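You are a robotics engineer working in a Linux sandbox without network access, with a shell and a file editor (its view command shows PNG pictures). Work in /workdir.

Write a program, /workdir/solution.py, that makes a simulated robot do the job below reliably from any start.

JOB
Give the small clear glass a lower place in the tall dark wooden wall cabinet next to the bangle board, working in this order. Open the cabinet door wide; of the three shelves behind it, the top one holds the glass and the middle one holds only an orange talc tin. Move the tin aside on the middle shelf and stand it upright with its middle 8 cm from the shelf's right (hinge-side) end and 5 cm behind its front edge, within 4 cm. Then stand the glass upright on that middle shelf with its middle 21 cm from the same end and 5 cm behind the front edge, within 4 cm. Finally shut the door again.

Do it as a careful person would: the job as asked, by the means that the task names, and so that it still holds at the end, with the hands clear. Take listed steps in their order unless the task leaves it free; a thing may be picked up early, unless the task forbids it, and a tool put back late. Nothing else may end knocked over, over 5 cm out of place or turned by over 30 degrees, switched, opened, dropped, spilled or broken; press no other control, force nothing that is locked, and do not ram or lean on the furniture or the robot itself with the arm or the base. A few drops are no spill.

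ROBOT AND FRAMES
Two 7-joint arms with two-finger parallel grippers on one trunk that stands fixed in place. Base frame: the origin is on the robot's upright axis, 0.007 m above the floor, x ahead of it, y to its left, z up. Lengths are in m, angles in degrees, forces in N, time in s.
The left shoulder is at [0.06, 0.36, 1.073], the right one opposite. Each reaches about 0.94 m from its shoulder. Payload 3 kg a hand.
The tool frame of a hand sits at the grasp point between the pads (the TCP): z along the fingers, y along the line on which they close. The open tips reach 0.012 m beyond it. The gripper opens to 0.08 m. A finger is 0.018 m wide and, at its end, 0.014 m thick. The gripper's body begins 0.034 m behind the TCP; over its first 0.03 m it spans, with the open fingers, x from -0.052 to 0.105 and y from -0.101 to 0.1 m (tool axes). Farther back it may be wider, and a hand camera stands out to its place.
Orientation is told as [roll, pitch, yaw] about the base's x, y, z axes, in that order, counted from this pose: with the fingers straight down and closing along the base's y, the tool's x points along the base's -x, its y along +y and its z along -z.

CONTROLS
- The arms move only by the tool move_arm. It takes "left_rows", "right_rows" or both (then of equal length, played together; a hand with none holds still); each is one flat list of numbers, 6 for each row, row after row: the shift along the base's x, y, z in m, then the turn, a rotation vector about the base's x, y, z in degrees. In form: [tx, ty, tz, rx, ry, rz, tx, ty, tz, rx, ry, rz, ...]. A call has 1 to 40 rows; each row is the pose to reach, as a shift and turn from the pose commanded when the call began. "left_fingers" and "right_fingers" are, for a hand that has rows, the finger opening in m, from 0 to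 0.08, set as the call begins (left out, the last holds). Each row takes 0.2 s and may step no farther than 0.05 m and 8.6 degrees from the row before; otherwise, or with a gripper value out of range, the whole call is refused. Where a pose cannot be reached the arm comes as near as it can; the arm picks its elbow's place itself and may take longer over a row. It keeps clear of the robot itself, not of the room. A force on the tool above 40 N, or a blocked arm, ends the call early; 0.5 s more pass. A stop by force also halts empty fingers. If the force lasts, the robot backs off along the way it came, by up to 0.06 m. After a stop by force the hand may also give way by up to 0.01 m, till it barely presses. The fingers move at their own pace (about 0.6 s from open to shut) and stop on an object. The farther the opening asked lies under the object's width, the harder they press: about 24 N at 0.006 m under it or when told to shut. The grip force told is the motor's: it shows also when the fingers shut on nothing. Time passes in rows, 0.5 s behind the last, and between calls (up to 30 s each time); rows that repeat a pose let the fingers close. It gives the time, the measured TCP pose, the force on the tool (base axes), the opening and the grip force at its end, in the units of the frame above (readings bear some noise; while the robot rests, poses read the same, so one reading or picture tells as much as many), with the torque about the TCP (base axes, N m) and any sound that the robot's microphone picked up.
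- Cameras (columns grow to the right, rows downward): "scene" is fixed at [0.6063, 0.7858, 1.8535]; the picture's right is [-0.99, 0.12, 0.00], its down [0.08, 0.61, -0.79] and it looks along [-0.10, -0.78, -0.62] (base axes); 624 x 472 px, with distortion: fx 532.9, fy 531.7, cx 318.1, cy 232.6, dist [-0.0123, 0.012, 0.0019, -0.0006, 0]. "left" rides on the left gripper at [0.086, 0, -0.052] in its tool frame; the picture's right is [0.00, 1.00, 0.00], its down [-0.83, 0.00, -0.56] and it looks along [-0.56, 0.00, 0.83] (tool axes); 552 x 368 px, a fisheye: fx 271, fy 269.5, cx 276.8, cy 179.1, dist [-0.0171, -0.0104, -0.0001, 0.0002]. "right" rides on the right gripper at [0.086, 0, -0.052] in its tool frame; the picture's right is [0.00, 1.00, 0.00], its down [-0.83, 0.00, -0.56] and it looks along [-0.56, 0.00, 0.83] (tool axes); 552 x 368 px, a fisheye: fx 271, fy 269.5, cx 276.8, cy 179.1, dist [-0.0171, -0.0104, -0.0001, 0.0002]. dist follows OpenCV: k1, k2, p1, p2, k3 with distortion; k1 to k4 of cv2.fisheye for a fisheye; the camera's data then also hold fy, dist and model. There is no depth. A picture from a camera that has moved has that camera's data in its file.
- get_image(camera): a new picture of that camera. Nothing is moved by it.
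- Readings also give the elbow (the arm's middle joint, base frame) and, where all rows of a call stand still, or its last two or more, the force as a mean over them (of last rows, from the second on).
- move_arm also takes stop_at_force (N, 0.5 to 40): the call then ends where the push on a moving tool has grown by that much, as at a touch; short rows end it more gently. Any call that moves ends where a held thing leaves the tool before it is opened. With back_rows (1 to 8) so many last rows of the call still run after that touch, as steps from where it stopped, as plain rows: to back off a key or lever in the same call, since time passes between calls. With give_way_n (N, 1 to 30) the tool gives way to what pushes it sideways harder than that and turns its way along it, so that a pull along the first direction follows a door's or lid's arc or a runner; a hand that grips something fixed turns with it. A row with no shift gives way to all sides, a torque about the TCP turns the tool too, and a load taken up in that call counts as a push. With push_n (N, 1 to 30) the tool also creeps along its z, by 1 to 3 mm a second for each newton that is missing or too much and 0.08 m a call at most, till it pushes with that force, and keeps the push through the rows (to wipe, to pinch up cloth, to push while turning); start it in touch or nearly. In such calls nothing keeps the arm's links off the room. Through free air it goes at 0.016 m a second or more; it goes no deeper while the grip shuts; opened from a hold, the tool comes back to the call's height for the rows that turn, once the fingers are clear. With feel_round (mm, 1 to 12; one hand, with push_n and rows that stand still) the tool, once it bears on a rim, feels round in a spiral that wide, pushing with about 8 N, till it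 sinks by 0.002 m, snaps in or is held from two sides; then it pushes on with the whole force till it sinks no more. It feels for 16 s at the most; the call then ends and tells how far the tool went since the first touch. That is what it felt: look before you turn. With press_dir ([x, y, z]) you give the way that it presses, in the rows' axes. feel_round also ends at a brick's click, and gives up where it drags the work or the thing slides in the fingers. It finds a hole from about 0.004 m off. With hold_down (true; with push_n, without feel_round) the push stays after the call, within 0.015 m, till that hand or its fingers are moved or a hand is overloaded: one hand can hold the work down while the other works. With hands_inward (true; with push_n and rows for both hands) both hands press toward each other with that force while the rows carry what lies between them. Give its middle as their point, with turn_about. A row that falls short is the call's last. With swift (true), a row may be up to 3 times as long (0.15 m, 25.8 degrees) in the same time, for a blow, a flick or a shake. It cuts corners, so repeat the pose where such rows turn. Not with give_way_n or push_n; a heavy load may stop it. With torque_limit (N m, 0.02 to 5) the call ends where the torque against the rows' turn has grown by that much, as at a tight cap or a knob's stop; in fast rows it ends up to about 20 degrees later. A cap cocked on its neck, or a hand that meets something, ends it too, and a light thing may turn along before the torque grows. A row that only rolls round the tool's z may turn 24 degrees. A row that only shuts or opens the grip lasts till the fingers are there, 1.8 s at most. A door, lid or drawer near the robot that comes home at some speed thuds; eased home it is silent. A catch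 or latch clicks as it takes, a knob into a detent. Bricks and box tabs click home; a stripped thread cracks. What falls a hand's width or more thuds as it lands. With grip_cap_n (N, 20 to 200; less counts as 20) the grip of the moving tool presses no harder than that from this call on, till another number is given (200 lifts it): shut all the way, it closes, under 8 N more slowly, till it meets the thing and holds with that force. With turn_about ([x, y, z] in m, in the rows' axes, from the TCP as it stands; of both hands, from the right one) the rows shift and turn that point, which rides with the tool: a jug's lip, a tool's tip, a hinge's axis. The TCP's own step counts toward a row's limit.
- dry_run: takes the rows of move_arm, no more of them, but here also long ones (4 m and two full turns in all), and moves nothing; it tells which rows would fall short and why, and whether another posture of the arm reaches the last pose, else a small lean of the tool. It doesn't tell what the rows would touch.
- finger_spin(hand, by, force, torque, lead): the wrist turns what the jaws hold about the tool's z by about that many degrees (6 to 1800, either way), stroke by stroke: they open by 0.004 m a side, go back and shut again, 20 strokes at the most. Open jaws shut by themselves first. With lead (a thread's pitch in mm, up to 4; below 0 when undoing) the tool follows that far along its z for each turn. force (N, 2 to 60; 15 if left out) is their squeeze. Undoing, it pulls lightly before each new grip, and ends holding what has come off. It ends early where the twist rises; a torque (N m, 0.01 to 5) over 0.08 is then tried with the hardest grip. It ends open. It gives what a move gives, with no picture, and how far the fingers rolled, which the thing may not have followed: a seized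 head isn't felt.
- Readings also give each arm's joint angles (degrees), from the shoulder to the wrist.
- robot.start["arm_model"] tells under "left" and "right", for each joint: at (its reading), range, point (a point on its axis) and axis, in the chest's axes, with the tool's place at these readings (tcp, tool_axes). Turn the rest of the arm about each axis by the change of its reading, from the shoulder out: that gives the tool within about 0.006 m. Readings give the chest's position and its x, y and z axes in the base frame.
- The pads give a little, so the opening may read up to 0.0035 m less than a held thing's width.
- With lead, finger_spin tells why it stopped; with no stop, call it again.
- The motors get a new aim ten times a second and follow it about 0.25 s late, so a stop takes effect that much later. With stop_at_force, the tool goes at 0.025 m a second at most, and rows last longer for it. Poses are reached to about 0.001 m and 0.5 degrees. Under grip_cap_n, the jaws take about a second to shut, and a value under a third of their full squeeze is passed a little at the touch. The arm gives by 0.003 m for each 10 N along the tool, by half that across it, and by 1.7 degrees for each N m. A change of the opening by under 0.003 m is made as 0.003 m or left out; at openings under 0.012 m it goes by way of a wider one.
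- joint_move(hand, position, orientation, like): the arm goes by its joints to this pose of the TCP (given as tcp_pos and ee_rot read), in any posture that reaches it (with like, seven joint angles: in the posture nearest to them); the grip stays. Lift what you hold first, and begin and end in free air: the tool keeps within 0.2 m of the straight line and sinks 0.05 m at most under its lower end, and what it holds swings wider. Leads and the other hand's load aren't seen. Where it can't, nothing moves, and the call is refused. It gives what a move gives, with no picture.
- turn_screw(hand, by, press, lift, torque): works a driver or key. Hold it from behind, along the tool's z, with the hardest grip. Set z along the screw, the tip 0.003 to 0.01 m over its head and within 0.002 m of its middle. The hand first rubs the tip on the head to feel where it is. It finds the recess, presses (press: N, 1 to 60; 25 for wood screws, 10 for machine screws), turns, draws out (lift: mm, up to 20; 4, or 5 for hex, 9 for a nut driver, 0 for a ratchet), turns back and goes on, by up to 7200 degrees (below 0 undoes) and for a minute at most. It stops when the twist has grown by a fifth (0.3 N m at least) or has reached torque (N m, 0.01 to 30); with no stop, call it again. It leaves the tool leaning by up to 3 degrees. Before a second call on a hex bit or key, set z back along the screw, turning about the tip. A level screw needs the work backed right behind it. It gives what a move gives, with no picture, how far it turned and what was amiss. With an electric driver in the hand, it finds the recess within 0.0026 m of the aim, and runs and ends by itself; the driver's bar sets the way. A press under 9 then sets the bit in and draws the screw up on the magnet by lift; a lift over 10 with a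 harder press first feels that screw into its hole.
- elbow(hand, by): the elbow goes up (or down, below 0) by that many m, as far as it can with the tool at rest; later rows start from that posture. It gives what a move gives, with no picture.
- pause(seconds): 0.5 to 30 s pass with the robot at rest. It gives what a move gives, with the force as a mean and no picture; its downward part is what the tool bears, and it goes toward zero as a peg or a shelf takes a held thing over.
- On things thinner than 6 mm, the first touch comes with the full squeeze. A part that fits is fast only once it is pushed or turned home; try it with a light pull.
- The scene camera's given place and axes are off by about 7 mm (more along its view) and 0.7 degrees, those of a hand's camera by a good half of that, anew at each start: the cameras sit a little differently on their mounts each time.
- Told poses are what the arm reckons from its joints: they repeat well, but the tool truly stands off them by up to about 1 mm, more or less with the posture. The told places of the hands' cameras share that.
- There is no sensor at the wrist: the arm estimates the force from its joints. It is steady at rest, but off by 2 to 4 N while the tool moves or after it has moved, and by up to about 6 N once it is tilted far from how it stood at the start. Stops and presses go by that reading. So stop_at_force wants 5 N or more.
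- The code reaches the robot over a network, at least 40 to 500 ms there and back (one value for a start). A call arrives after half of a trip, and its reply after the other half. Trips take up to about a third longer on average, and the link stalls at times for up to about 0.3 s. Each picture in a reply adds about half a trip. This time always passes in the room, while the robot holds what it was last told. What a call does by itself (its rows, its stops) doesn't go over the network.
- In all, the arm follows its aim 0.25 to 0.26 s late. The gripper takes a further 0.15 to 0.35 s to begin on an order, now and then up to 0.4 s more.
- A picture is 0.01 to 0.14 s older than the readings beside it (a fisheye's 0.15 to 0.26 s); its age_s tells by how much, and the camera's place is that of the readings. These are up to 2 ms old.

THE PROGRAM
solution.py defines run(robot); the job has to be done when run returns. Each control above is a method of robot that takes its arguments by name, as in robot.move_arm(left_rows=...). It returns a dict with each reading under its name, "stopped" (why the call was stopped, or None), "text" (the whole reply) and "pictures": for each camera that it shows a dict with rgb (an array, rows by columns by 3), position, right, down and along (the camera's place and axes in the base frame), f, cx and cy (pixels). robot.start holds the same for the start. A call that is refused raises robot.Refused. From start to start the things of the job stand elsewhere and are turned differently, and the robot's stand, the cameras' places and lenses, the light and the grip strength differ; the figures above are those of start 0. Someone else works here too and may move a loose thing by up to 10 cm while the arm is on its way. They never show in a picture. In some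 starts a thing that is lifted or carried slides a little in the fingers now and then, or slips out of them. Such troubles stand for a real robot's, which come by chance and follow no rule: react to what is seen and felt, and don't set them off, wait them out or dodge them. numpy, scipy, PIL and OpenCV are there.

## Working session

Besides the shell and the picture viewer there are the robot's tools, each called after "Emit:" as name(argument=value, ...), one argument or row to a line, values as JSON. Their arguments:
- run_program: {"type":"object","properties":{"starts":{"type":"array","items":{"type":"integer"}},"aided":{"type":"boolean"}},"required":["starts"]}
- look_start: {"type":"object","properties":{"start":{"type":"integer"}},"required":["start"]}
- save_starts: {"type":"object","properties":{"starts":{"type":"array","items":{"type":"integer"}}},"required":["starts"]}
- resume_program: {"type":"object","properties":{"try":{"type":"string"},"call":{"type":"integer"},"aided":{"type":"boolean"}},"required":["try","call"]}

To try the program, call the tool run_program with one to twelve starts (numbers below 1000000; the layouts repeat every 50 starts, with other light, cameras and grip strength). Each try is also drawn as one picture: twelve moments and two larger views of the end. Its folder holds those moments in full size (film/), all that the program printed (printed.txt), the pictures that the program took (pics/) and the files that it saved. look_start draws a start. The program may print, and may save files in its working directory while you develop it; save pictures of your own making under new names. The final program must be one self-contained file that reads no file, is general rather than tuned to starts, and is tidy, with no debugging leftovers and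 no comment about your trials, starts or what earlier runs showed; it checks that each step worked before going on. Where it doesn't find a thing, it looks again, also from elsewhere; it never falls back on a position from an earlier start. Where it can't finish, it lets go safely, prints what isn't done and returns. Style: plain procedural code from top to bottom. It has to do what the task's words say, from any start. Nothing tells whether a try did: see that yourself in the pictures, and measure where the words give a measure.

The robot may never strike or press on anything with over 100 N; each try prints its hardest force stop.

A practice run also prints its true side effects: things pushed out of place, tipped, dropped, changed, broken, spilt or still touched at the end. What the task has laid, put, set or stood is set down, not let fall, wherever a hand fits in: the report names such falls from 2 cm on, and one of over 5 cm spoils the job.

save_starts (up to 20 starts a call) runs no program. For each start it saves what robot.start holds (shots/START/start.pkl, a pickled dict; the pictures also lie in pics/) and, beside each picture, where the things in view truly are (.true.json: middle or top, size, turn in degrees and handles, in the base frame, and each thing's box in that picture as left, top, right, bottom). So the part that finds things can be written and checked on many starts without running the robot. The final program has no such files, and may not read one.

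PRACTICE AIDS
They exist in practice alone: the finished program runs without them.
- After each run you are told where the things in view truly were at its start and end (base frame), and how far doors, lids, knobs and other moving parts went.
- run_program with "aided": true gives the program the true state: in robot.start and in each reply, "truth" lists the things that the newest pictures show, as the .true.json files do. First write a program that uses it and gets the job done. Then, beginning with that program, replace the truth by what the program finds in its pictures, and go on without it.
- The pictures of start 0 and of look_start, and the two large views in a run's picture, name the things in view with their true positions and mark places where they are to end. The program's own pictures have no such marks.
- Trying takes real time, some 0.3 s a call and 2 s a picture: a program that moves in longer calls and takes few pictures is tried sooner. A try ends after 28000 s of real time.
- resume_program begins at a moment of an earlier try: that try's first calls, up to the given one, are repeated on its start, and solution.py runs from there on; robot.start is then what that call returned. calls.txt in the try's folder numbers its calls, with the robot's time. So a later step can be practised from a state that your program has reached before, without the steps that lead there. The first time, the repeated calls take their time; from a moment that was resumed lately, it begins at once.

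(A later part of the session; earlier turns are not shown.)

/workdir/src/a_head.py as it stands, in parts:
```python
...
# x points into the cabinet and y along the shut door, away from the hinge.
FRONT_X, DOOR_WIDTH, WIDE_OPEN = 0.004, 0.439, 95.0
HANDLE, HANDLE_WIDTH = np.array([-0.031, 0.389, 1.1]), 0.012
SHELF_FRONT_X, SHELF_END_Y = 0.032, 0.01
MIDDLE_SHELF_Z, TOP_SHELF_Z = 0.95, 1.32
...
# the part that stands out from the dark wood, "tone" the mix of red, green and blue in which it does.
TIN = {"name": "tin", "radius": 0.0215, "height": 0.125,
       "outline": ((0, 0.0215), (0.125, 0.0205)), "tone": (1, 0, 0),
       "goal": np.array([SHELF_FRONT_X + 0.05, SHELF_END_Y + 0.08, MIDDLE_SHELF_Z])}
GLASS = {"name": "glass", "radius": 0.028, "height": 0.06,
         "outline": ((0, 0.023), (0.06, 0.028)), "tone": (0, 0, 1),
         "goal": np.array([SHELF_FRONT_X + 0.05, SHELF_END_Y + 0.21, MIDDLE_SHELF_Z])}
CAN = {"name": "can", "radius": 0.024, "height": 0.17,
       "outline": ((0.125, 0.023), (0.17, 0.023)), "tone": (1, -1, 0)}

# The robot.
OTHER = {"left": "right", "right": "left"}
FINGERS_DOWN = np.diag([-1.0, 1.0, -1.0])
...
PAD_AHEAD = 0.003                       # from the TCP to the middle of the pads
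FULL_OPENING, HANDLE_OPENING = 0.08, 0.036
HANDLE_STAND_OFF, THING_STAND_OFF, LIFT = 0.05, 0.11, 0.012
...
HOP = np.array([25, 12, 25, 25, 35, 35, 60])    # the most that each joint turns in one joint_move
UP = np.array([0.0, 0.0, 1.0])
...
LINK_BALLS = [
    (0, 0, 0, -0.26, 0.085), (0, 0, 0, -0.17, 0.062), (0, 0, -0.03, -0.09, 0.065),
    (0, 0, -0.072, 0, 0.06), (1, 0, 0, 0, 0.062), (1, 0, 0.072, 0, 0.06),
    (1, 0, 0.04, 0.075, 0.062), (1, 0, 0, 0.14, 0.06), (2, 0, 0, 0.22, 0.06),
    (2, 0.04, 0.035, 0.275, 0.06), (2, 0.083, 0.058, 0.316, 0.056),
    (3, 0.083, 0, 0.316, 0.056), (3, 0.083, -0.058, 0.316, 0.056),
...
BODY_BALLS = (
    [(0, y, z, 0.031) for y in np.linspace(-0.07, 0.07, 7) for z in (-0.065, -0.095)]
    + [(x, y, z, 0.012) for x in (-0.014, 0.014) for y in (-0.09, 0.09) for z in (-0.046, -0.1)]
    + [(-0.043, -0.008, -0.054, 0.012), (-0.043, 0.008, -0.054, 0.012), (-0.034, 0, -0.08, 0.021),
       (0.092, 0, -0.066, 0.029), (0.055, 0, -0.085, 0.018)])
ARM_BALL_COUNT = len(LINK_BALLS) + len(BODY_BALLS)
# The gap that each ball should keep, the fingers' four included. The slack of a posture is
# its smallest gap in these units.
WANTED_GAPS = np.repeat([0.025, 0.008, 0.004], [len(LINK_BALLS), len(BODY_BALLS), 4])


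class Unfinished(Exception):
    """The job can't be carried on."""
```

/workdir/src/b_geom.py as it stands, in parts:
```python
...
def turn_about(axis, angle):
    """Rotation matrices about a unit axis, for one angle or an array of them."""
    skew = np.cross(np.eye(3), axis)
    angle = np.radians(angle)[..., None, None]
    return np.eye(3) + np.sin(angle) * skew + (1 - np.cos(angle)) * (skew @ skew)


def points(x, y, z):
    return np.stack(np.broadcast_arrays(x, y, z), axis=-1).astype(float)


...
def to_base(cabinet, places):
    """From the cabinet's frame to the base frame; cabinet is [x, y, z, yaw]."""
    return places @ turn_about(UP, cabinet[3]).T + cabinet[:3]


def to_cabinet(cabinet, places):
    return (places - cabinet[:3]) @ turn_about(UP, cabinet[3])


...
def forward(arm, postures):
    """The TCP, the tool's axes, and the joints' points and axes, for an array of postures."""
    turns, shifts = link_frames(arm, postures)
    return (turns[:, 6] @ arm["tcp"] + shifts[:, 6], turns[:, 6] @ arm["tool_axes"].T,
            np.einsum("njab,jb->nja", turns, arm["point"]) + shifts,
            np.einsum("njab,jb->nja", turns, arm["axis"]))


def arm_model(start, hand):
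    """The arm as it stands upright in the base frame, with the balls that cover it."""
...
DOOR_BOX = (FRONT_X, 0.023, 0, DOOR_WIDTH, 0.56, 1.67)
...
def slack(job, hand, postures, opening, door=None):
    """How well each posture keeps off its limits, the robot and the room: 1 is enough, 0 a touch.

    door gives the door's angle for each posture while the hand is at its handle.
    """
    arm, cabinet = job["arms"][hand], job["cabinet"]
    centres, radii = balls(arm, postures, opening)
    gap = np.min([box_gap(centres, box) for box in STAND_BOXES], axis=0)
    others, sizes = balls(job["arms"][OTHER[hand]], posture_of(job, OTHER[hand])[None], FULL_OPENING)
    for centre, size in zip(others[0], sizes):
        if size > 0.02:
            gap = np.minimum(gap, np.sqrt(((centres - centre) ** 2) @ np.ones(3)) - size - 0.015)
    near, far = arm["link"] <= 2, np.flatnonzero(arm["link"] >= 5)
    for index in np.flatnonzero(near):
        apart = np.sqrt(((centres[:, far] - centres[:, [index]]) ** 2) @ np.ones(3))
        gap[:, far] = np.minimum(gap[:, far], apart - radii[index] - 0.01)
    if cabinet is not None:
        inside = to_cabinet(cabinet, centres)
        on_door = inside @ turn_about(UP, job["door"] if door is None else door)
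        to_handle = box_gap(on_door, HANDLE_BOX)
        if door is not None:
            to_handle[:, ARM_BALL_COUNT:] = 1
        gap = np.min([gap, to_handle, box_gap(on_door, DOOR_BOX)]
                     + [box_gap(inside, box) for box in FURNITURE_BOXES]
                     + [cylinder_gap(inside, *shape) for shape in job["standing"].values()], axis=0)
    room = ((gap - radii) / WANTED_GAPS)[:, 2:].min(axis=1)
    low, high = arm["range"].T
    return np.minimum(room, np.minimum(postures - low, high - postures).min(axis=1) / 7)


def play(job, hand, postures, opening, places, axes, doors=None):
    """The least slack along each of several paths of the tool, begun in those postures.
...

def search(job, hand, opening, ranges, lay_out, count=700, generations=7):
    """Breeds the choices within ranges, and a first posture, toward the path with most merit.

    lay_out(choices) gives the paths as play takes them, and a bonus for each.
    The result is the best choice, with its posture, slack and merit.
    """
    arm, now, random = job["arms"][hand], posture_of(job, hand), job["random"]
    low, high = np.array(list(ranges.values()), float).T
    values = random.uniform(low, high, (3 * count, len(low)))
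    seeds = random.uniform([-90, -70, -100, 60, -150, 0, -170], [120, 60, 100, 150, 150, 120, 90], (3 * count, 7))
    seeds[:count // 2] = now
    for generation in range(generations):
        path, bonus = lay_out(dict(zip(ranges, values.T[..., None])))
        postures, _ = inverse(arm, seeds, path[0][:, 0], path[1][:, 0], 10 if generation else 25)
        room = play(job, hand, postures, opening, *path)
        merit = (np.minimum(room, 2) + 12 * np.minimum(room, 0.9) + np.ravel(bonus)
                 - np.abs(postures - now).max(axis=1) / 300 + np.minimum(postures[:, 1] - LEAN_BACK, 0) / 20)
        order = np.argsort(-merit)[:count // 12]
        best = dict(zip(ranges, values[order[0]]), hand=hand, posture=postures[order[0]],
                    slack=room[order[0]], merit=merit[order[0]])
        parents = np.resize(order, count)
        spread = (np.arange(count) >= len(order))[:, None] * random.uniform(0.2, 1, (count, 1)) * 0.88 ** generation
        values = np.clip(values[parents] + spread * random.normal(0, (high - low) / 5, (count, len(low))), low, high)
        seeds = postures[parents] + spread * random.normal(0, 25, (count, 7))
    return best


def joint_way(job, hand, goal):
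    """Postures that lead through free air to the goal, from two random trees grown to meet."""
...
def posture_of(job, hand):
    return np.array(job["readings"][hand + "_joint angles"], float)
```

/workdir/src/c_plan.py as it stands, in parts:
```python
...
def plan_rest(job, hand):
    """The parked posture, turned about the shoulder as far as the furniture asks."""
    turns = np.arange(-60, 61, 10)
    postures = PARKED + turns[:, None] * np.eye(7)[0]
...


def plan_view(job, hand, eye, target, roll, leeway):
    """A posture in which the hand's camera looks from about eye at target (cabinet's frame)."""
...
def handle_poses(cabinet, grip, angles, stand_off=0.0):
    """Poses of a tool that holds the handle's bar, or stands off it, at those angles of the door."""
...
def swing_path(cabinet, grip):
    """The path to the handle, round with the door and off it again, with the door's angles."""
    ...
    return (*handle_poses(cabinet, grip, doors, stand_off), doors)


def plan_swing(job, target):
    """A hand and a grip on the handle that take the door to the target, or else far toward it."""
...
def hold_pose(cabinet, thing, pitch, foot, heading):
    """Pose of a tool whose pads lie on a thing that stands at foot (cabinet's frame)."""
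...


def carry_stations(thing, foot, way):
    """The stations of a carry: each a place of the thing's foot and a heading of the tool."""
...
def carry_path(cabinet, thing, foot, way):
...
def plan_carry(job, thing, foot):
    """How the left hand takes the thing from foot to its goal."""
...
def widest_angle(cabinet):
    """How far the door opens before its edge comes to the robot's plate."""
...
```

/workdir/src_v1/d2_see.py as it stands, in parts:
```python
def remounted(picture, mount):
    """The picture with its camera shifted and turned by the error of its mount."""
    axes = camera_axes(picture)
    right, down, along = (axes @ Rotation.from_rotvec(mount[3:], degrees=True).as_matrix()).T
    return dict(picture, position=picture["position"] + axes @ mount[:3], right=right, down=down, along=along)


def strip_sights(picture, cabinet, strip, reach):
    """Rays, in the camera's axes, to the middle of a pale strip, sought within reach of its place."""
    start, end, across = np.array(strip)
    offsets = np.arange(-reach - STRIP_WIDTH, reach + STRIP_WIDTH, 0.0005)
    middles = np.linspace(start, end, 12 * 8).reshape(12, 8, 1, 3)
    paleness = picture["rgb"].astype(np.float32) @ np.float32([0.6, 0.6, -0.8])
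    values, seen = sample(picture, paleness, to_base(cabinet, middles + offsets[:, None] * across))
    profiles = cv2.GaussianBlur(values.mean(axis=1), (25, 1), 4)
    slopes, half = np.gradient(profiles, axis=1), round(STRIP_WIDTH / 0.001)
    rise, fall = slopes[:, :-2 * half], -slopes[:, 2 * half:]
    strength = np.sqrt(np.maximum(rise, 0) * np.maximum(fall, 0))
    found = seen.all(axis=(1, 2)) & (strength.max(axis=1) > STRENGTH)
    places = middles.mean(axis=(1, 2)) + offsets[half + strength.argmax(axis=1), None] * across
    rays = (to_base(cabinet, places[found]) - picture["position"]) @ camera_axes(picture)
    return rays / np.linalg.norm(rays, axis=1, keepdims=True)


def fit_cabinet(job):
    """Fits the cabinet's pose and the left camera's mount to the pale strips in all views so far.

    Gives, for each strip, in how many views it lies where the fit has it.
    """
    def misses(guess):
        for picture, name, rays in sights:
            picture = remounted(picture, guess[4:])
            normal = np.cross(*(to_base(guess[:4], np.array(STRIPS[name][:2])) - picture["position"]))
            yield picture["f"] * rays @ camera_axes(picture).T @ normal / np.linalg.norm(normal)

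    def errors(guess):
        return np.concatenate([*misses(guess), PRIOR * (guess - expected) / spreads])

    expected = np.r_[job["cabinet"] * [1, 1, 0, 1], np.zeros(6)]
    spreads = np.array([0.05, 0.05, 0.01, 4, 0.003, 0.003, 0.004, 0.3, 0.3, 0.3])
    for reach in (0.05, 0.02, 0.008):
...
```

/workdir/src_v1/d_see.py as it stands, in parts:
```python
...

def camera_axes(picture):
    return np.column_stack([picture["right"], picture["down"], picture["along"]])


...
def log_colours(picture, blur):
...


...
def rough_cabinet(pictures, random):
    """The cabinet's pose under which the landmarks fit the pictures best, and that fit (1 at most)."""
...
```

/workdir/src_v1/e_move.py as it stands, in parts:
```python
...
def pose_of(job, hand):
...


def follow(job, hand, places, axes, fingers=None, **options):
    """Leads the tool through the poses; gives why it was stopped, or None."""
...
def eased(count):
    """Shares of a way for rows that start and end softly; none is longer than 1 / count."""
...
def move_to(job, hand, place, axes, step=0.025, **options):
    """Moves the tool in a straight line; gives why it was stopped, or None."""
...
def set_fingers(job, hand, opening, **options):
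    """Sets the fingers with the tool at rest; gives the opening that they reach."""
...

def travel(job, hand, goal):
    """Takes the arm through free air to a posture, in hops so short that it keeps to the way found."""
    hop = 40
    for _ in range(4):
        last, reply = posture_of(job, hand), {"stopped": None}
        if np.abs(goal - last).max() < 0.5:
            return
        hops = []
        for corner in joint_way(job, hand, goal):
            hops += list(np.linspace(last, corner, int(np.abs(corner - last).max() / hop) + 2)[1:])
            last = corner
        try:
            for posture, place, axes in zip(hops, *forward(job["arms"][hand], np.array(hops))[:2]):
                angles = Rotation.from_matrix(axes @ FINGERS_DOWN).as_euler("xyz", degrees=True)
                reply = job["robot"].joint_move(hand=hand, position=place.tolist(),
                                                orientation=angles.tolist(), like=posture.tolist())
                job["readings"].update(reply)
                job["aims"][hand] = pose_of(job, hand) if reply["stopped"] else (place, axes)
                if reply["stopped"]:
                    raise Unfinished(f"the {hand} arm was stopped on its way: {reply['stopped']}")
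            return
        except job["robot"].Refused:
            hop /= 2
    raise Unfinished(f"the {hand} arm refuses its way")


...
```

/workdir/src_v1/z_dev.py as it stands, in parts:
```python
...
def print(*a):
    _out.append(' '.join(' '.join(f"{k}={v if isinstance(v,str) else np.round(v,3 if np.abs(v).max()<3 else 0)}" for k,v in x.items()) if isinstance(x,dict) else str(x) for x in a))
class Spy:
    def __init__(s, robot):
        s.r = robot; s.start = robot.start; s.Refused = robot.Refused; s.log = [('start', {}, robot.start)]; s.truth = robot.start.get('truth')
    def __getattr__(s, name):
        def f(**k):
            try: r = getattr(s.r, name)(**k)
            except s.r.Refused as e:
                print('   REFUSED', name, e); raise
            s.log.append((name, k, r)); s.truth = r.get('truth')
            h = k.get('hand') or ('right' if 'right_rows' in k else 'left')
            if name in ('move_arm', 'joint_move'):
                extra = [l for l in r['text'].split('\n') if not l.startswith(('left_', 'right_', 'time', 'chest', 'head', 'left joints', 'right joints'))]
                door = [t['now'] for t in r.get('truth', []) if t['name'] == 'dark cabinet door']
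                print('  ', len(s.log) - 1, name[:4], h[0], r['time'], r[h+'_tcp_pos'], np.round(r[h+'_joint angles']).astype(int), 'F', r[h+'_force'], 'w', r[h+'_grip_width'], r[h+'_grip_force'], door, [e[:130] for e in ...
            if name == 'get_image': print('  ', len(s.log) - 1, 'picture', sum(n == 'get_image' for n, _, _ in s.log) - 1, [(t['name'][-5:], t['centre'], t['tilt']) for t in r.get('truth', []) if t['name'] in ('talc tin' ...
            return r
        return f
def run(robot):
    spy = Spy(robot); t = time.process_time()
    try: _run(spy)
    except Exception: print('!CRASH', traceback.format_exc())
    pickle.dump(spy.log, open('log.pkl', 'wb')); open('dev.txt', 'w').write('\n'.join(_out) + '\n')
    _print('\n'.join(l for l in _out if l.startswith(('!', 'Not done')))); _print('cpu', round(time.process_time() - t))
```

View /workdir/shots/8/pics/000_scene.png

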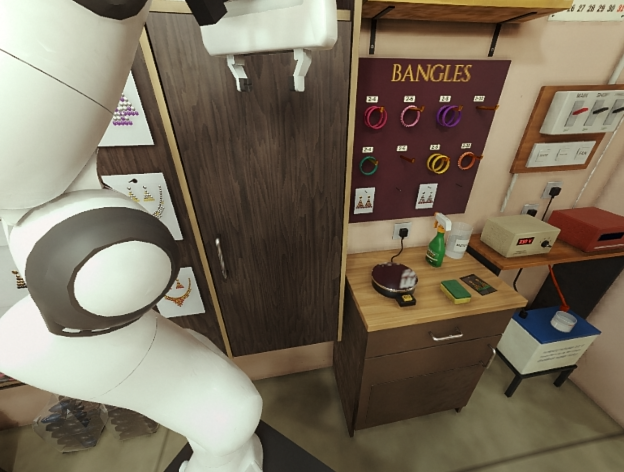

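```bash
cd /workdir && python - <<'E'
h=open('src/a_head.py').read()
h=h.replace('''# The gap that each ball should keep, the fingers' four included. The slack of a posture is
# its smallest gap in these units.
WANTED_GAPS = np.repeat([0.025, 0.008, 0.004], [len(LINK_BALLS), len(BODY_BALLS), 4])
''','''# The gap that each ball should keep, the fingers' four included, and each joint from its limits.
# The slack of a posture is its smallest gap in these units.
WANTED_GAPS = np.repeat([0.025, 0.008, 0.004], [len(LINK_BALLS), len(BODY_BALLS), 4])
WANTED_PLAY = np.array([7, 7, 7, 3, 7, 7, 7])
''').replace("0.389, 1.1])","0.389, 1.105])")
open('src/a_head.py','w').write(h)
g=open('src/b_geom.py').read()
g=g.replace("np.minimum(postures - low, high - postures).min(axis=1) / 7)","(np.minimum(postures - low, high - postures) / WANTED_PLAY).min(axis=1))")
open('src/b_geom.py','w').write(g)

d=open('src/d_see.py').read()
d=d.replace('''

def camera_axes(''','''# The pale front edges of the cabinet's boards: the two ends of the middle line, and the way across.
STRIP_WIDTH = 0.018
STRIPS = {"hinge side": ((0.004, -0.0115, 1.0), (0.004, -0.0115, 1.6), (0, 1, 0)),
          "far side": ((0.003, 0.45, 1.0), (0.003, 0.45, 1.6), (0, 1, 0)),
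          "top shelf": ((0.028, 0.03, 1.3095), (0.028, 0.41, 1.3095), (0, 0, 1)),
          "middle shelf": ((0.028, 0.03, 0.9395), (0.028, 0.41, 0.9395), (0, 0, 1))}


def camera_axes(''',1)
d+='''def remounted(picture, mount):
    """The picture with its camera shifted and turned by the error of its mount."""
    axes = camera_axes(picture)
    right, down, along = (axes @ Rotation.from_rotvec(mount[3:], degrees=True).as_matrix()).T
    return dict(picture, position=picture["position"] + axes @ mount[:3], right=right, down=down, along=along)


def strip_sights(picture, cabinet, strip, reach):
    """Rays, in the camera's axes, to the middle of a pale strip, sought within reach of its place."""
    start, end, across = np.array(strip)
    offsets = np.arange(-reach - STRIP_WIDTH, reach + STRIP_WIDTH, 0.0005)
    middles = np.linspace(start, end, 12 * 8).reshape(12, 8, 1, 3)
    paleness = picture["rgb"].astype(np.float32) @ np.float32([0.6, 0.6, -0.8])
    values, seen = sample(picture, paleness, to_base(cabinet, middles + offsets[:, None] * across))
    profiles = cv2.GaussianBlur(values.mean(axis=1), (25, 1), 4)
    slopes, half = np.gradient(profiles, axis=1), round(STRIP_WIDTH / 0.001)
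    rise, fall = slopes[:, :-2 * half], -slopes[:, 2 * half:]
    strength = np.sqrt(np.maximum(rise, 0) * np.maximum(fall, 0))
    found = seen.all(axis=(1, 2)) & (strength.max(axis=1) > 0.5)
    places = middles.mean(axis=(1, 2)) + offsets[half + strength.argmax(axis=1), None] * across
    rays = (to_base(cabinet, places[found]) - picture["position"]) @ camera_axes(picture)
    return rays / np.linalg.norm(rays, axis=1, keepdims=True)


def fit_cabinet(job):
    """Fits the cabinet's pose and the left camera's mount to the pale strips in all views so far.

    Gives the name of a strip for each view in which it lies where the fit has it.
    """
    def misses(guess):
        for picture, name, rays in sights:
            picture = remounted(picture, guess[4:])
            normal = np.cross(*(to_base(guess[:4], np.array(STRIPS[name][:2])) - picture["position"]))
            yield picture["f"] * rays @ camera_axes(picture).T @ normal / np.linalg.norm(normal)

    def errors(guess):
        return np.concatenate([*misses(guess), (guess - expected) / spreads])

    expected = np.r_[job["cabinet"] * [1, 1, 0, 1], np.zeros(6)]
    spreads = np.array([0.05, 0.05, 0.01, 4, 0.003, 0.003, 0.004, 0.3, 0.3, 0.3])
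    for reach, loss in ((0.05, "soft_l1"), (0.02, "soft_l1"), (0.004, "cauchy")):
        sights = [(picture, name, strip_sights(remounted(picture, job["mount"]), job["cabinet"], STRIPS[name], reach))
                  for picture, names in job["views"] for name in names]
        guess = least_squares(errors, np.r_[job["cabinet"], job["mount"]], x_scale=spreads, loss=loss).x
        job["cabinet"], job["mount"] = guess[:4], guess[4:]
    job["sights"] = sights; job["misses"] = list(misses(guess))  # DEV
    return [name for (_, name, _), miss in zip(sights, misses(guess)) if (np.abs(miss) < 1.5).sum() >= 3]


def find_door(job, pictures, angles):
    """The angle at which the door's wood grain agrees between two pictures, or None."""
    grains, turns = [], turn_about(UP, angles)
    for picture in pictures:
        picture = remounted(picture, job["mount"])
        eye = to_cabinet(job["cabinet"], picture["position"]) @ turns
        face = points(np.where(eye[:, 0] < 0, *DOOR_BOX[:2])[:, None, None], np.arange(0.15, 0.42, 0.001),
                      np.arange(1.2, 1.6, 0.004)[:, None])
        places = to_base(job["cabinet"], face @ turns.transpose(0, 2, 1)[:, None])
        image = log_colours(picture, 0.5).mean(axis=2)
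        grain = []
        for values, seen in (sample(picture, image, sheet) for sheet in places):
            fine, coarse = (cv2.GaussianBlur(values, (0, 0), blur, sigmaY=1.5) for blur in (1.5, 6))
            grain.append((np.clip(fine - coarse, -0.05, 0.05) * seen).ravel())
        grains.append(grain / np.sqrt(np.square(grain).sum(axis=1, keepdims=True) + 0.1))
    agreement = (grains[0] * grains[1]).sum(axis=1)
    best = angles[agreement.argmax()]
    rival = agreement[np.abs(angles - best) > 3].max()
    print("!door", best, round(agreement.max(), 2), round(rival, 2), dev_true(job, "door"))  # DEV
    return best if agreement.max() > max(1.6 * rival, 0.15) else None


def outline(thing, feet, eye, grow):
    """Points round the outline that a thing, grown by that much, shows to the eye from each foot."""
    (low, low_radius), (high, high_radius) = thing["outline"]
    x, y, z = np.moveaxis(eye - feet, -1, 0)[..., None]
    radius_at_eye = low_radius + (high_radius - low_radius) * (z - low) / (high - low)
    side = np.arccos(np.clip(radius_at_eye / np.hypot(x, y), 0, 1))
    run, ones = np.linspace(-1, 1, 10), np.ones(10)
    top = np.where(z > high, np.pi + (np.pi - side) * run, side * run)
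    angle = np.arctan2(y, x) + np.concatenate([side * ones, -side * ones, side * run, top], axis=-1)
    share = np.r_[0.5 + 0.45 * run, 0.5 + 0.45 * run, 0 * ones, ones]
    radius = low_radius + share * (high_radius - low_radius) + grow
    height = low - grow + share * (high - low + 2 * grow)
    return feet[:, None] + points(radius * np.cos(angle), radius * np.sin(angle), height)


def find_thing(job, picture, thing, shelf, beside=None):
    """The foot of a thing that stands upright on the shelf, other than the one beside, or None."""
    picture = remounted(picture, job["mount"])
    image = log_colours(picture, 0.7) @ np.float32(thing["tone"])
    eye = to_cabinet(job["cabinet"], picture["position"])

    def contrast(feet, grow):
        inner, _ = sample(picture, image, to_base(job["cabinet"], outline(thing, feet, eye, -grow)))
        outer, seen = sample(picture, image, to_base(job["cabinet"], outline(thing, feet, eye, grow)))
        return (np.clip((inner - outer) / 0.4, -1, 1) * seen).mean(axis=1) / np.maximum(seen.mean(axis=1), 0.7)

    feet = points(np.arange(0.03, 0.21, 0.003)[:, None], np.arange(0.02, 0.42, 0.003), shelf).reshape(-1, 3)
    if beside is not None:
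        feet = feet[np.linalg.norm(feet - beside, axis=1) > 2 * thing["radius"]]
    coarse, steps = contrast(feet, 0.004), np.linspace(-0.005, 0.005, 21)
    rival = coarse[np.linalg.norm(feet - feet[coarse.argmax()], axis=1) > 0.04].max()  # DEV
    feet = feet[coarse.argmax()] + points(steps[:, None], steps, 0).reshape(-1, 3)
    fine = contrast(feet, 0.002) + contrast(feet, 0.004)
    foot = feet[fine > fine.max() - 0.03].mean(axis=0)
    print("!" * int(fine.max() < 1.9 and fine.max() > 1.4) + "see", thing["name"], foot, round(fine.max() / 2, 2), round(rival, 2), dev_true(job, thing["name"], foot))  # DEV
    return foot if fine.max() > 2 * 0.85 else None


'''
open('src/d_see.py','w').write(d)

e=open('src/e_move.py').read()
e=e[:e.index("def travel(")]+'''def holds(job, hand, width):
    """Whether the fingers press on something of that width."""
    readings = job["readings"]
    return abs(readings[hand + "_grip_width"] - width) < 0.007 and readings[hand + "_grip_force"] > 8


def hop(job, hand, posture):
    """One joint move; gives whether the arm came to about that posture."""
    place, axes, _, _ = (part[0] for part in forward(job["arms"][hand], posture[None]))
    angles = Rotation.from_matrix(axes @ FINGERS_DOWN).as_euler("xyz", degrees=True)
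    try:
        reply = job["robot"].joint_move(hand=hand, position=place.tolist(), orientation=angles.tolist(),
                                        like=posture.tolist())
    except job["robot"].Refused:
        return False
    job["readings"].update(reply)
    job["aims"][hand] = pose_of(job, hand) if reply["stopped"] else (place, axes)
    if reply["stopped"]:
        raise Unfinished(f"the {hand} arm was stopped on its way: {reply['stopped']}")
    if np.abs(posture_of(job, hand) - posture).max() > 12: print("!landed", hand, posture.round(), posture_of(job, hand))  # DEV
    return np.abs(posture_of(job, hand) - posture).max() < 15


def travel(job, hand, goal):
    """Takes the arm through free air to a posture, in hops so short that it keeps to the way found.

    Gives whether it got there.
    """
    for _ in range(4):
        last, hops = posture_of(job, hand), []
        for corner in joint_way(job, hand, goal):
            count = int(np.abs((corner - last) / HOP).max() * job["random"].uniform(1, 1.3)) + 1
            hops += list(np.linspace(last, corner, count + 1)[1:])
            last = corner
        if all(hop(job, hand, posture) for posture in hops):
            return True
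    return False


def park(job, hand):
    rest = plan_rest(job, hand)
    if np.abs(posture_of(job, hand) - rest).max() > 15:
        travel(job, hand, rest)


def photo(job, hand="left"):
    """A picture from the hand's camera, taken once the arm has come to rest."""
    job["readings"].update(job["robot"].pause(seconds=0.5))
    picture = job["robot"].get_image(camera=hand)["pictures"][hand]
    return dict(picture, opening=job["readings"][hand + "_grip_width"])


def look(job, eye, target, roll, leeway):
    """A picture by the left hand from as near to eye as it gets, toward target (cabinet's frame)."""
    for times in range(1, 5):
        plan = plan_view(job, "left", eye, target, roll, times * leeway)
        if plan["slack"] > 0.9 and travel(job, "left", plan["posture"]):
            break
    return photo(job)


'''
open('src/e_move.py','w').write(e)

open('src/f_job.py','w').write('''# ---------------------------------------------------------------- the cabinet and its door

def find_cabinet(job):
    """Draws the hands back and finds the cabinet roughly; tilts them to look again if need be."""
    for hand, side in (("left", 1), ("right", -1)):
        place, axes = job["aims"][hand]
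        if place[0] > 0.35:
            move_to(job, hand, place + [-0.02, 0.03 * side, 0], axes)
            move_to(job, hand, np.array([0.3, place[1] + 0.03 * side, 1.42]), axes, step=0.04)
    for _ in range(3):
        cabinet, fit = rough_cabinet([photo(job, hand) for hand in OTHER], job["random"])
        print("!rough", dev_true(dict(job, cabinet=cabinet), "cabinet"), round(fit, 2))  # DEV
        if fit > 0.62:
            job["cabinet"] = cabinet
            return
        for hand in OTHER:
            place, axes = job["aims"][hand]
            move_to(job, hand, place + 0.03 * UP, turn_about([0, 1, 0], -15.0) @ axes)
    raise Unfinished("the cabinet isn't in sight")


def survey(job, views, target, strips):
    """Measures the cabinet's pose by its pale strips, from views given as eye and roll."""
    for shift in ((0, 0, 0), (0.04, 0.06, 0.05)):
        for eye, roll in views:
            job["views"].append((look(job, np.add(eye, shift), target, roll, 0.06), strips))
        matched = fit_cabinet(job)
        print("!survey", [matched.count(s) for s in STRIPS], dev_true(job, "cabinet"), job["mount"] * np.repeat([1e3, 1], 3))  # DEV
        if all(matched.count(strip) >= 2 for strip in strips):
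            return
    raise Unfinished("the cabinet's edges aren't found")


def measure_door(job):
    """Measures the door's angle from two views of the face that the left hand can get at."""
    turn, side = turn_about(UP, job["door"]), -1 if job["door"] < 55 else 1
    angles = np.arange(max(job["door"] - 35, -1), job["door"] + 20, 0.2)
    for eyes in (((0.26, 0.16, 1.45), (0.26, 0.32, 1.45)), ((0.2, 0.4, 1.5), (0.2, 0.26, 1.5))):
        pictures = [look(job, turn @ [side * x, y, z], turn @ [0, 0.27, 1.38], 180, 0.03) for x, y, z in eyes]
        angle = find_door(job, pictures, angles)
        if angle is not None:
            job["door"] = max(angle, 0.0)
            return
    raise Unfinished("the door isn't found")


def lead_door(job, grip):
    """Leads the held handle round the hinge, yielding to the door's true radius, and presses a door home."""
    hand, cabinet, end = grip["hand"], job["cabinet"].copy(), max(grip["to"], 2.0)
    for angle in np.linspace(job["door"], end, int(abs(end - job["door"]) / 16) + 2)[1:]:
        step = angle - job["door"]
        stopped = follow(job, hand, *handle_poses(cabinet, grip, job["door"] + step * eased(abs(step) / 2.5)))
        place, axes = pose_of(job, hand)
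        x, y, _ = to_cabinet(cabinet, place + PAD_AHEAD * axes[:, 2])
        job["door"] = np.degrees(np.arctan2(-x, y) - np.arctan2(-HANDLE[0], HANDLE[1]))
        if stopped or not holds(job, hand, HANDLE_WIDTH):
            return False
        outward = turn_about(UP, cabinet[3] + angle)[:, 1]
        cabinet[:3] += outward * (outward @ (place - job["aims"][hand][0]))
    if grip["to"] < end:
        for force, first in ((12, 1.8), (30, 0.4)):
            follow(job, hand, *handle_poses(cabinet, grip, np.arange(first, -1.6, -0.2)), stop_at_force=force)
            if "click" in job["readings"]["text"]:
                break
        job["door"] = 0.0
    return True


def swing_once(job, grip):
    """Takes the handle, swings the door as planned and lets go; gives whether the hold was kept."""
    hand = grip["hand"]
    places, axes = handle_poses(job["cabinet"], grip, np.array([job["door"]]))
    kept = not move_to(job, hand, places[0], axes[0], stop_at_force=10)
    if kept:
        set_fingers(job, hand, 0.0, grip_cap_n=200)
        kept = holds(job, hand, HANDLE_WIDTH) and lead_door(job, grip)
        set_fingers(job, hand, HANDLE_OPENING)
    place, axes = job["aims"][hand]
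    move_to(job, hand, place - HANDLE_STAND_OFF * axes[:, 2], axes)
    return kept


def swing_door(job, target):
    """Brings the door to the target angle, with a new grip where one doesn't go all the way."""
    for _ in range(8):
        grip = plan_swing(job, target)
        hand = grip["hand"]
        print("!swing", grip)  # DEV
        if grip["slack"] < 0.2:
            continue
        park(job, OTHER[hand])
        set_fingers(job, hand, HANDLE_OPENING)
        if not travel(job, hand, grip["posture"]) or not is_free(job, hand, swing_path(job["cabinet"], grip)):
            continue
        if not swing_once(job, grip) or job["door"] == 0:
            park(job, "right")
            measure_door(job)
        print("!swung", job["door"], dev_true(job, "door"))  # DEV
        if abs(job["door"] - target) < (3 if target else 1):
            return
    raise Unfinished(f"the door stays at {job['door']:.0f} degrees")


# ---------------------------------------------------------------- the things on the shelves

def note(job, name, thing, foot):
    job["standing"][name] = (foot, thing["radius"], thing["height"])


def locate(job, thing):
    """The foot of a thing, sought from several sides, first on the shelf where it stood last."""
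    last = job["standing"][thing["name"]][0][2] if thing["name"] in job["standing"] else thing["shelf"]
    shelves = sorted({thing["shelf"], MIDDLE_SHELF_Z}, key=lambda shelf: abs(shelf - last))
    for y, shelf in itertools.product((0.19, 0.33, 0.12), shelves):
        picture = look(job, [-0.16, y, shelf + 0.23], [0.08, 0.19, shelf + 0.05], 0, 0.04)
        can = None
        for name in ("first can", "second can") if shelf == TOP_SHELF_Z else ():
            can = find_thing(job, picture, CAN, shelf, beside=can)
            if can is not None:
                note(job, name, CAN, can)
        foot = find_thing(job, picture, thing, shelf)
        if foot is not None:
            note(job, thing["name"], thing, foot)
            return foot
    raise Unfinished(f"the {thing['name']} isn't seen standing on a shelf")


def close_in(job, thing, foot, way):
    """Brings the open fingers round the thing, watching it; gives its foot, or None if it has moved."""
    heading = turn_about(UP, way["take"] + way["slant"])[:, 0]
    for distance in (0.075, 0.048, 0.0):
        seen = find_thing(job, photo(job), thing, foot[2])
        if seen is None or np.linalg.norm(seen - foot) > 0.007:
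            return None
        pose = hold_pose(job["cabinet"], thing, way["pitch"], seen - distance * heading, way["take"])
        if move_to(job, "left", *pose, stop_at_force=10):
            return None
    return seen


def carry(job, thing, poses):
    """Carries the held thing through the stations and lowers it; where that is stopped, takes it back.

    Gives the stations that lead the empty hand out of the cabinet.
    """
    names = [name for name in ("lifted", "out", "down", "over") if name in poses]
    for index, name in enumerate(names):
        stopped = move_to(job, "left", *poses[name], step=0.006 if name == "lifted" else 0.02)
        photo(job)  # DEV
        if not holds(job, "left", 2 * thing["radius"]):
            return
        if stopped:
            for earlier in reversed(names[:index]):
                move_to(job, "left", *poses[earlier])
            set_down(job, *poses["at"])
            return
    set_down(job, *poses["put"])


def set_down(job, place, axes):
    """Lowers the held thing till the shelf bears it; an early touch is felt for a second time."""
    for _ in range(2):
        move_to(job, "left", place - 0.006 * UP, axes, step=0.003, stop_at_force=5)
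        if pose_of(job, "left")[0][2] < place[2] + 0.003:
            return


def move_thing(job, thing, foot):
    """One try at taking the thing from foot to its goal; the hand ends empty before the shelves."""
    others = {name: shape for name, shape in job["standing"].items() if name != thing["name"]}
    without = dict(job, standing=others)
    way = plan_carry(without, thing, foot)
    print("!carry", thing["name"], foot, way)  # DEV
    if way["slack"] < 0.1:
        return
    set_fingers(job, "left", FULL_OPENING)
    if not travel(job, "left", way["posture"]) or not is_free(without, "left", carry_path(job["cabinet"], thing, foot, way)):
        return
    foot = close_in(job, thing, foot, way)
    if foot is not None:
        poses = {name: hold_pose(job["cabinet"], thing, way["pitch"], *station)
                 for name, station in carry_stations(thing, foot, way).items()}
        photo(job)  # DEV
        set_fingers(job, "left", 0.0, grip_cap_n=30)
        if holds(job, "left", 2 * thing["radius"]):
            carry(job, thing, poses)
        set_fingers(job, "left", FULL_OPENING)
        photo(job)  # DEV
        x, y, z = to_cabinet(job["cabinet"], pose_of(job, "left")[0])
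        note(job, thing["name"], thing, np.array([x, y, TOP_SHELF_Z if z > TOP_SHELF_Z else MIDDLE_SHELF_Z]))
    place, axes = job["aims"]["left"]
    back = np.cross(axes[:, 1], UP)
    move_to(job, "left", place + (0.06 if foot is None else THING_STAND_OFF) * back + LIFT * UP, axes)
    photo(job)  # DEV


def arrange(job, steps):
    """Moves the tin and then the glass, till a fresh look shows both upright at their goals."""
    for _ in range(10):
        for thing in (TIN, GLASS):
            foot = locate(job, thing)
            steps[f"place the {thing['name']}"] = placed = np.linalg.norm(foot - thing["goal"]) < 0.02
            if not placed:
                move_thing(job, thing, foot)
                break
        else:
            return
    raise Unfinished(f"the {thing['name']} can't be brought to its place")


def run(robot):
    job = {"robot": robot, "readings": dict(robot.start), "random": np.random.default_rng(0),
           "arms": {hand: arm_model(robot.start, hand) for hand in OTHER},
           "cabinet": None, "door": AJAR, "standing": {}, "views": [], "mount": np.zeros(6)}
    job["aims"] = {hand: pose_of(job, hand) for hand in OTHER}
    steps = dict.fromkeys(("open the door", "place the tin", "place the glass", "shut the door"), False)
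    try:
        find_cabinet(job)
        park(job, "right")
        survey(job, FRONT_VIEWS, (0, 0.25, 1.3), ("hinge side", "far side"))
        measure_door(job)
        swing_door(job, widest_angle(job["cabinet"]))
        steps["open the door"] = True
        park(job, "right")
        survey(job, SHELF_VIEWS, (0.05, 0.25, 1.18), ("far side", "top shelf", "middle shelf"))
        arrange(job, steps)
        swing_door(job, 0.0)
        print("Done: the tin and the glass stand on the middle shelf, and the door is shut.")
    except (Unfinished, robot.Refused) as trouble:
        print(f"Not done: {', '.join(step for step, done in steps.items() if not done)} ({trouble}).")
''')
h=open('src/a_head.py').read()
h=h.replace('''FRONT_X, DOOR_WIDTH, WIDE_OPEN = 0.004, 0.439, 95.0
''','''FRONT_X, DOOR_WIDTH = 0.004, 0.439
AJAR, WIDE_OPEN = 30.0, 95.0            # till the door is measured, the arms reckon with it ajar
''').replace('''"height": 0.125,
''','''"height": 0.125, "shelf": MIDDLE_SHELF_Z,
''').replace('''"height": 0.06,
''','''"height": 0.06, "shelf": TOP_SHELF_Z,
''').replace('''# The robot.
''','''# Places of the left hand's camera, with its roll. Opposite rolls show how it sits on its mount.
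FRONT_VIEWS = [((-0.35, 0.05, 1.55), 0), ((-0.35, 0.47, 1.58), 0), ((-0.3, 0.7, 1.58), 0),
               ((-0.35, 0.7, 1.45), 180), ((-0.42, 0.47, 1.45), 180), ((-0.42, 0.05, 1.45), 180)]
SHELF_VIEWS = [((-0.3, 0.35, 1.4), 180), ((-0.3, 0.2, 1.45), 0), ((-0.28, 0.3, 1.25), 0)]

# The robot.
''')
open('src/a_head.py','w').write(h)
g=open('src/b_geom.py').read()
g=g.replace('''def search(''','''def is_free(job, hand, path):
    """Whether the tool can follow the path from the posture that the arm has now."""
    opening = job["readings"][hand + "_grip_width"]
    print("replay", play(job, hand, posture_of(job, hand)[None], opening, *(part[None] for part in path)))  # DEV
    return play(job, hand, posture_of(job, hand)[None], opening, *(part[None] for part in path))[0] > 0


def search(''')
open('src/b_geom.py','w').write(g)
z=open('src/z_dev.py').read()
z=z.replace('''class Spy:''','''def dev_true(job, what, foot=None):
    T = getattr(job.get("robot"), "truth", None)
    if not T: return ''
    D = job["robot"].door
    if what == "door": return 'true %s' % D['now']
    if what == "cabinet":
        D = job["robot"].door0; p = np.array(D['pivot']); h = np.array(D['handles'][0])
        return ((job["cabinet"] - np.r_[p, np.degrees(np.arctan2(-(h-p)[0], (h-p)[1])) - D['now'] - 4.6]) * [1e3, 1e3, 1e3, 1]).round(1)
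    name, height = {"tin": ("talc tin", .125), "glass": ("blending glass", .06), "can": ("body spray can", .17)}[what]
    e = [to_base(job["cabinet"], foot) + height / 2 * UP - t['centre'] for t in T if t['name'] == name]
    return (min(e, key=np.linalg.norm) * 1e3).round(1) if e else 'none'
class Spy:''').replace("s.truth = robot.start.get('truth')","s.truth = robot.start.get('truth'); s.door = s.door0 = ([t for t in s.truth or [] if t['name'] == 'dark cabinet door'] or [None])[0]").replace("s.truth = r.get('truth')\n","s.truth = r.get('truth'); s.door = ([t for t in s.truth or [] if t['name'] == 'dark cabinet door'] or [s.door])[0]\n").replace("print('   REFUSED', name, e)","print('!REFUSED', name, e, np.round(k.get('like', 0)))").replace("('!', 'Not done')","('!', 'Not done', 'Done')")
open('src/z_dev.py','w').write(z)
E
rm src/d2_see.py src/p1.py src/p2.py src/f_aided.py
cat > build.sh <<'E'
cd /workdir
if [ "$1" = final ]; then cat src/[a-f]_*.py | grep -v '# DEV' > solution.py; else cat src/[a-f]_*.py src/z_dev.py > solution.py; fi
python -c "import ast;ast.parse(open('solution.py').read())"; wc -l solution.py
E
sh build.sh; export OMP_NUM_THREADS=1 OPENBLAS_NUM_THREADS=1; python off6.py 8
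```

```text
1004 solution.py
START 8 [ 0.612  0.331  0.008 38.947] 95.0 [[0.182 0.612 1.62 ]] -10.0 -10.0
  v1 j2=-38[1c 2h 0s] v1 j2=-44[3c 8h 0s] v1 j2=-20[1c 3h 0s] v1 j2=-19[1c 4h 0s] v1 j2=-45[1c 3h 0s] v1 j2=-25[3c 13h 3s] 4
  swing from=0.0 to=95.0 flip=0.3 pitch=56.0 skew0=22.0 skew1=9.0 skew2=8.0 hand=right posture=[ 73.  43.   4.  55. -11.  71. -64.] slack=-1.0
  swing from=0.0 to=95.0 flip=0.98 pitch=59.0 skew0=18.0 skew1=28.0 skew2=-36.0 hand=left posture=[-39. -56.   1. 162. -12.  46.  25.] slack=0.2
  swing from=0.0 to=95.0 flip=0.93 pitch=68.0 skew0=28.0 skew1=1.33 skew2=-25.0 hand=right posture=[75. 44. -1. 56. -1. 51.  8.] slack=-1.0
  swing from=0.0 to=10.0 flip=0.06 pitch=24.0 skew0=16.0 skew1=14.0 skew2=-0.99 hand=left posture=[-55. -55.  34. 160. 153. -12.  60.] slack=1.39
   [1c 1h 0s][2c 8h 0s]
  swing from=10.0 to=95.0 flip=0.9 pitch=16.0 skew0=7.0 skew1=24.0 skew2=-5.0 hand=right posture=[ 76.  51.  -0.  54. -86.  19.  91.] slack=-0.9
  swing from=10.0 to=95.0 flip=0.84 pitch=60.0 skew0=12.0 skew1=36.0 skew2=-30.0 hand=left posture=[-30. -71.  -1. 166. -18.  60.  36.] slack=0.35
  swing from=10.0 to=95.0 flip=0.33 pitch=16.0 skew0=9.0 skew1=-47.0 skew2=18.0 hand=right posture=[ 76.  51.  -1.  54. -83.  17. -91.] slack=-0.9
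  swing from=10.0 to=59.0 flip=0.78 pitch=52.0 skew0=21.0 skew1=30.0 skew2=-32.0 hand=left posture=[ 15. -80. -21. 165. -58.  87.  79.] slack=0.82
   [1c 1h 0s][1c 6h 0s]
  swing from=59.0 to=95.0 flip=0.02 pitch=31.0 skew0=25.0 skew1=-12.0 skew2=-8.0 hand=right posture=[ 59.  -2.   2. 123.  73.  53.  73.] slack=2.03
   [3c 10h 0s][1c 4h 0s]
  [ 46. -11. -16. 130.  57.  79.  62.] [1c 3h 0s] v1 j2=-46[1c 3h 0s] v1 j2=-53[1c 2h 0s] v1 j2=-46[2c 2h 0s] 38
```

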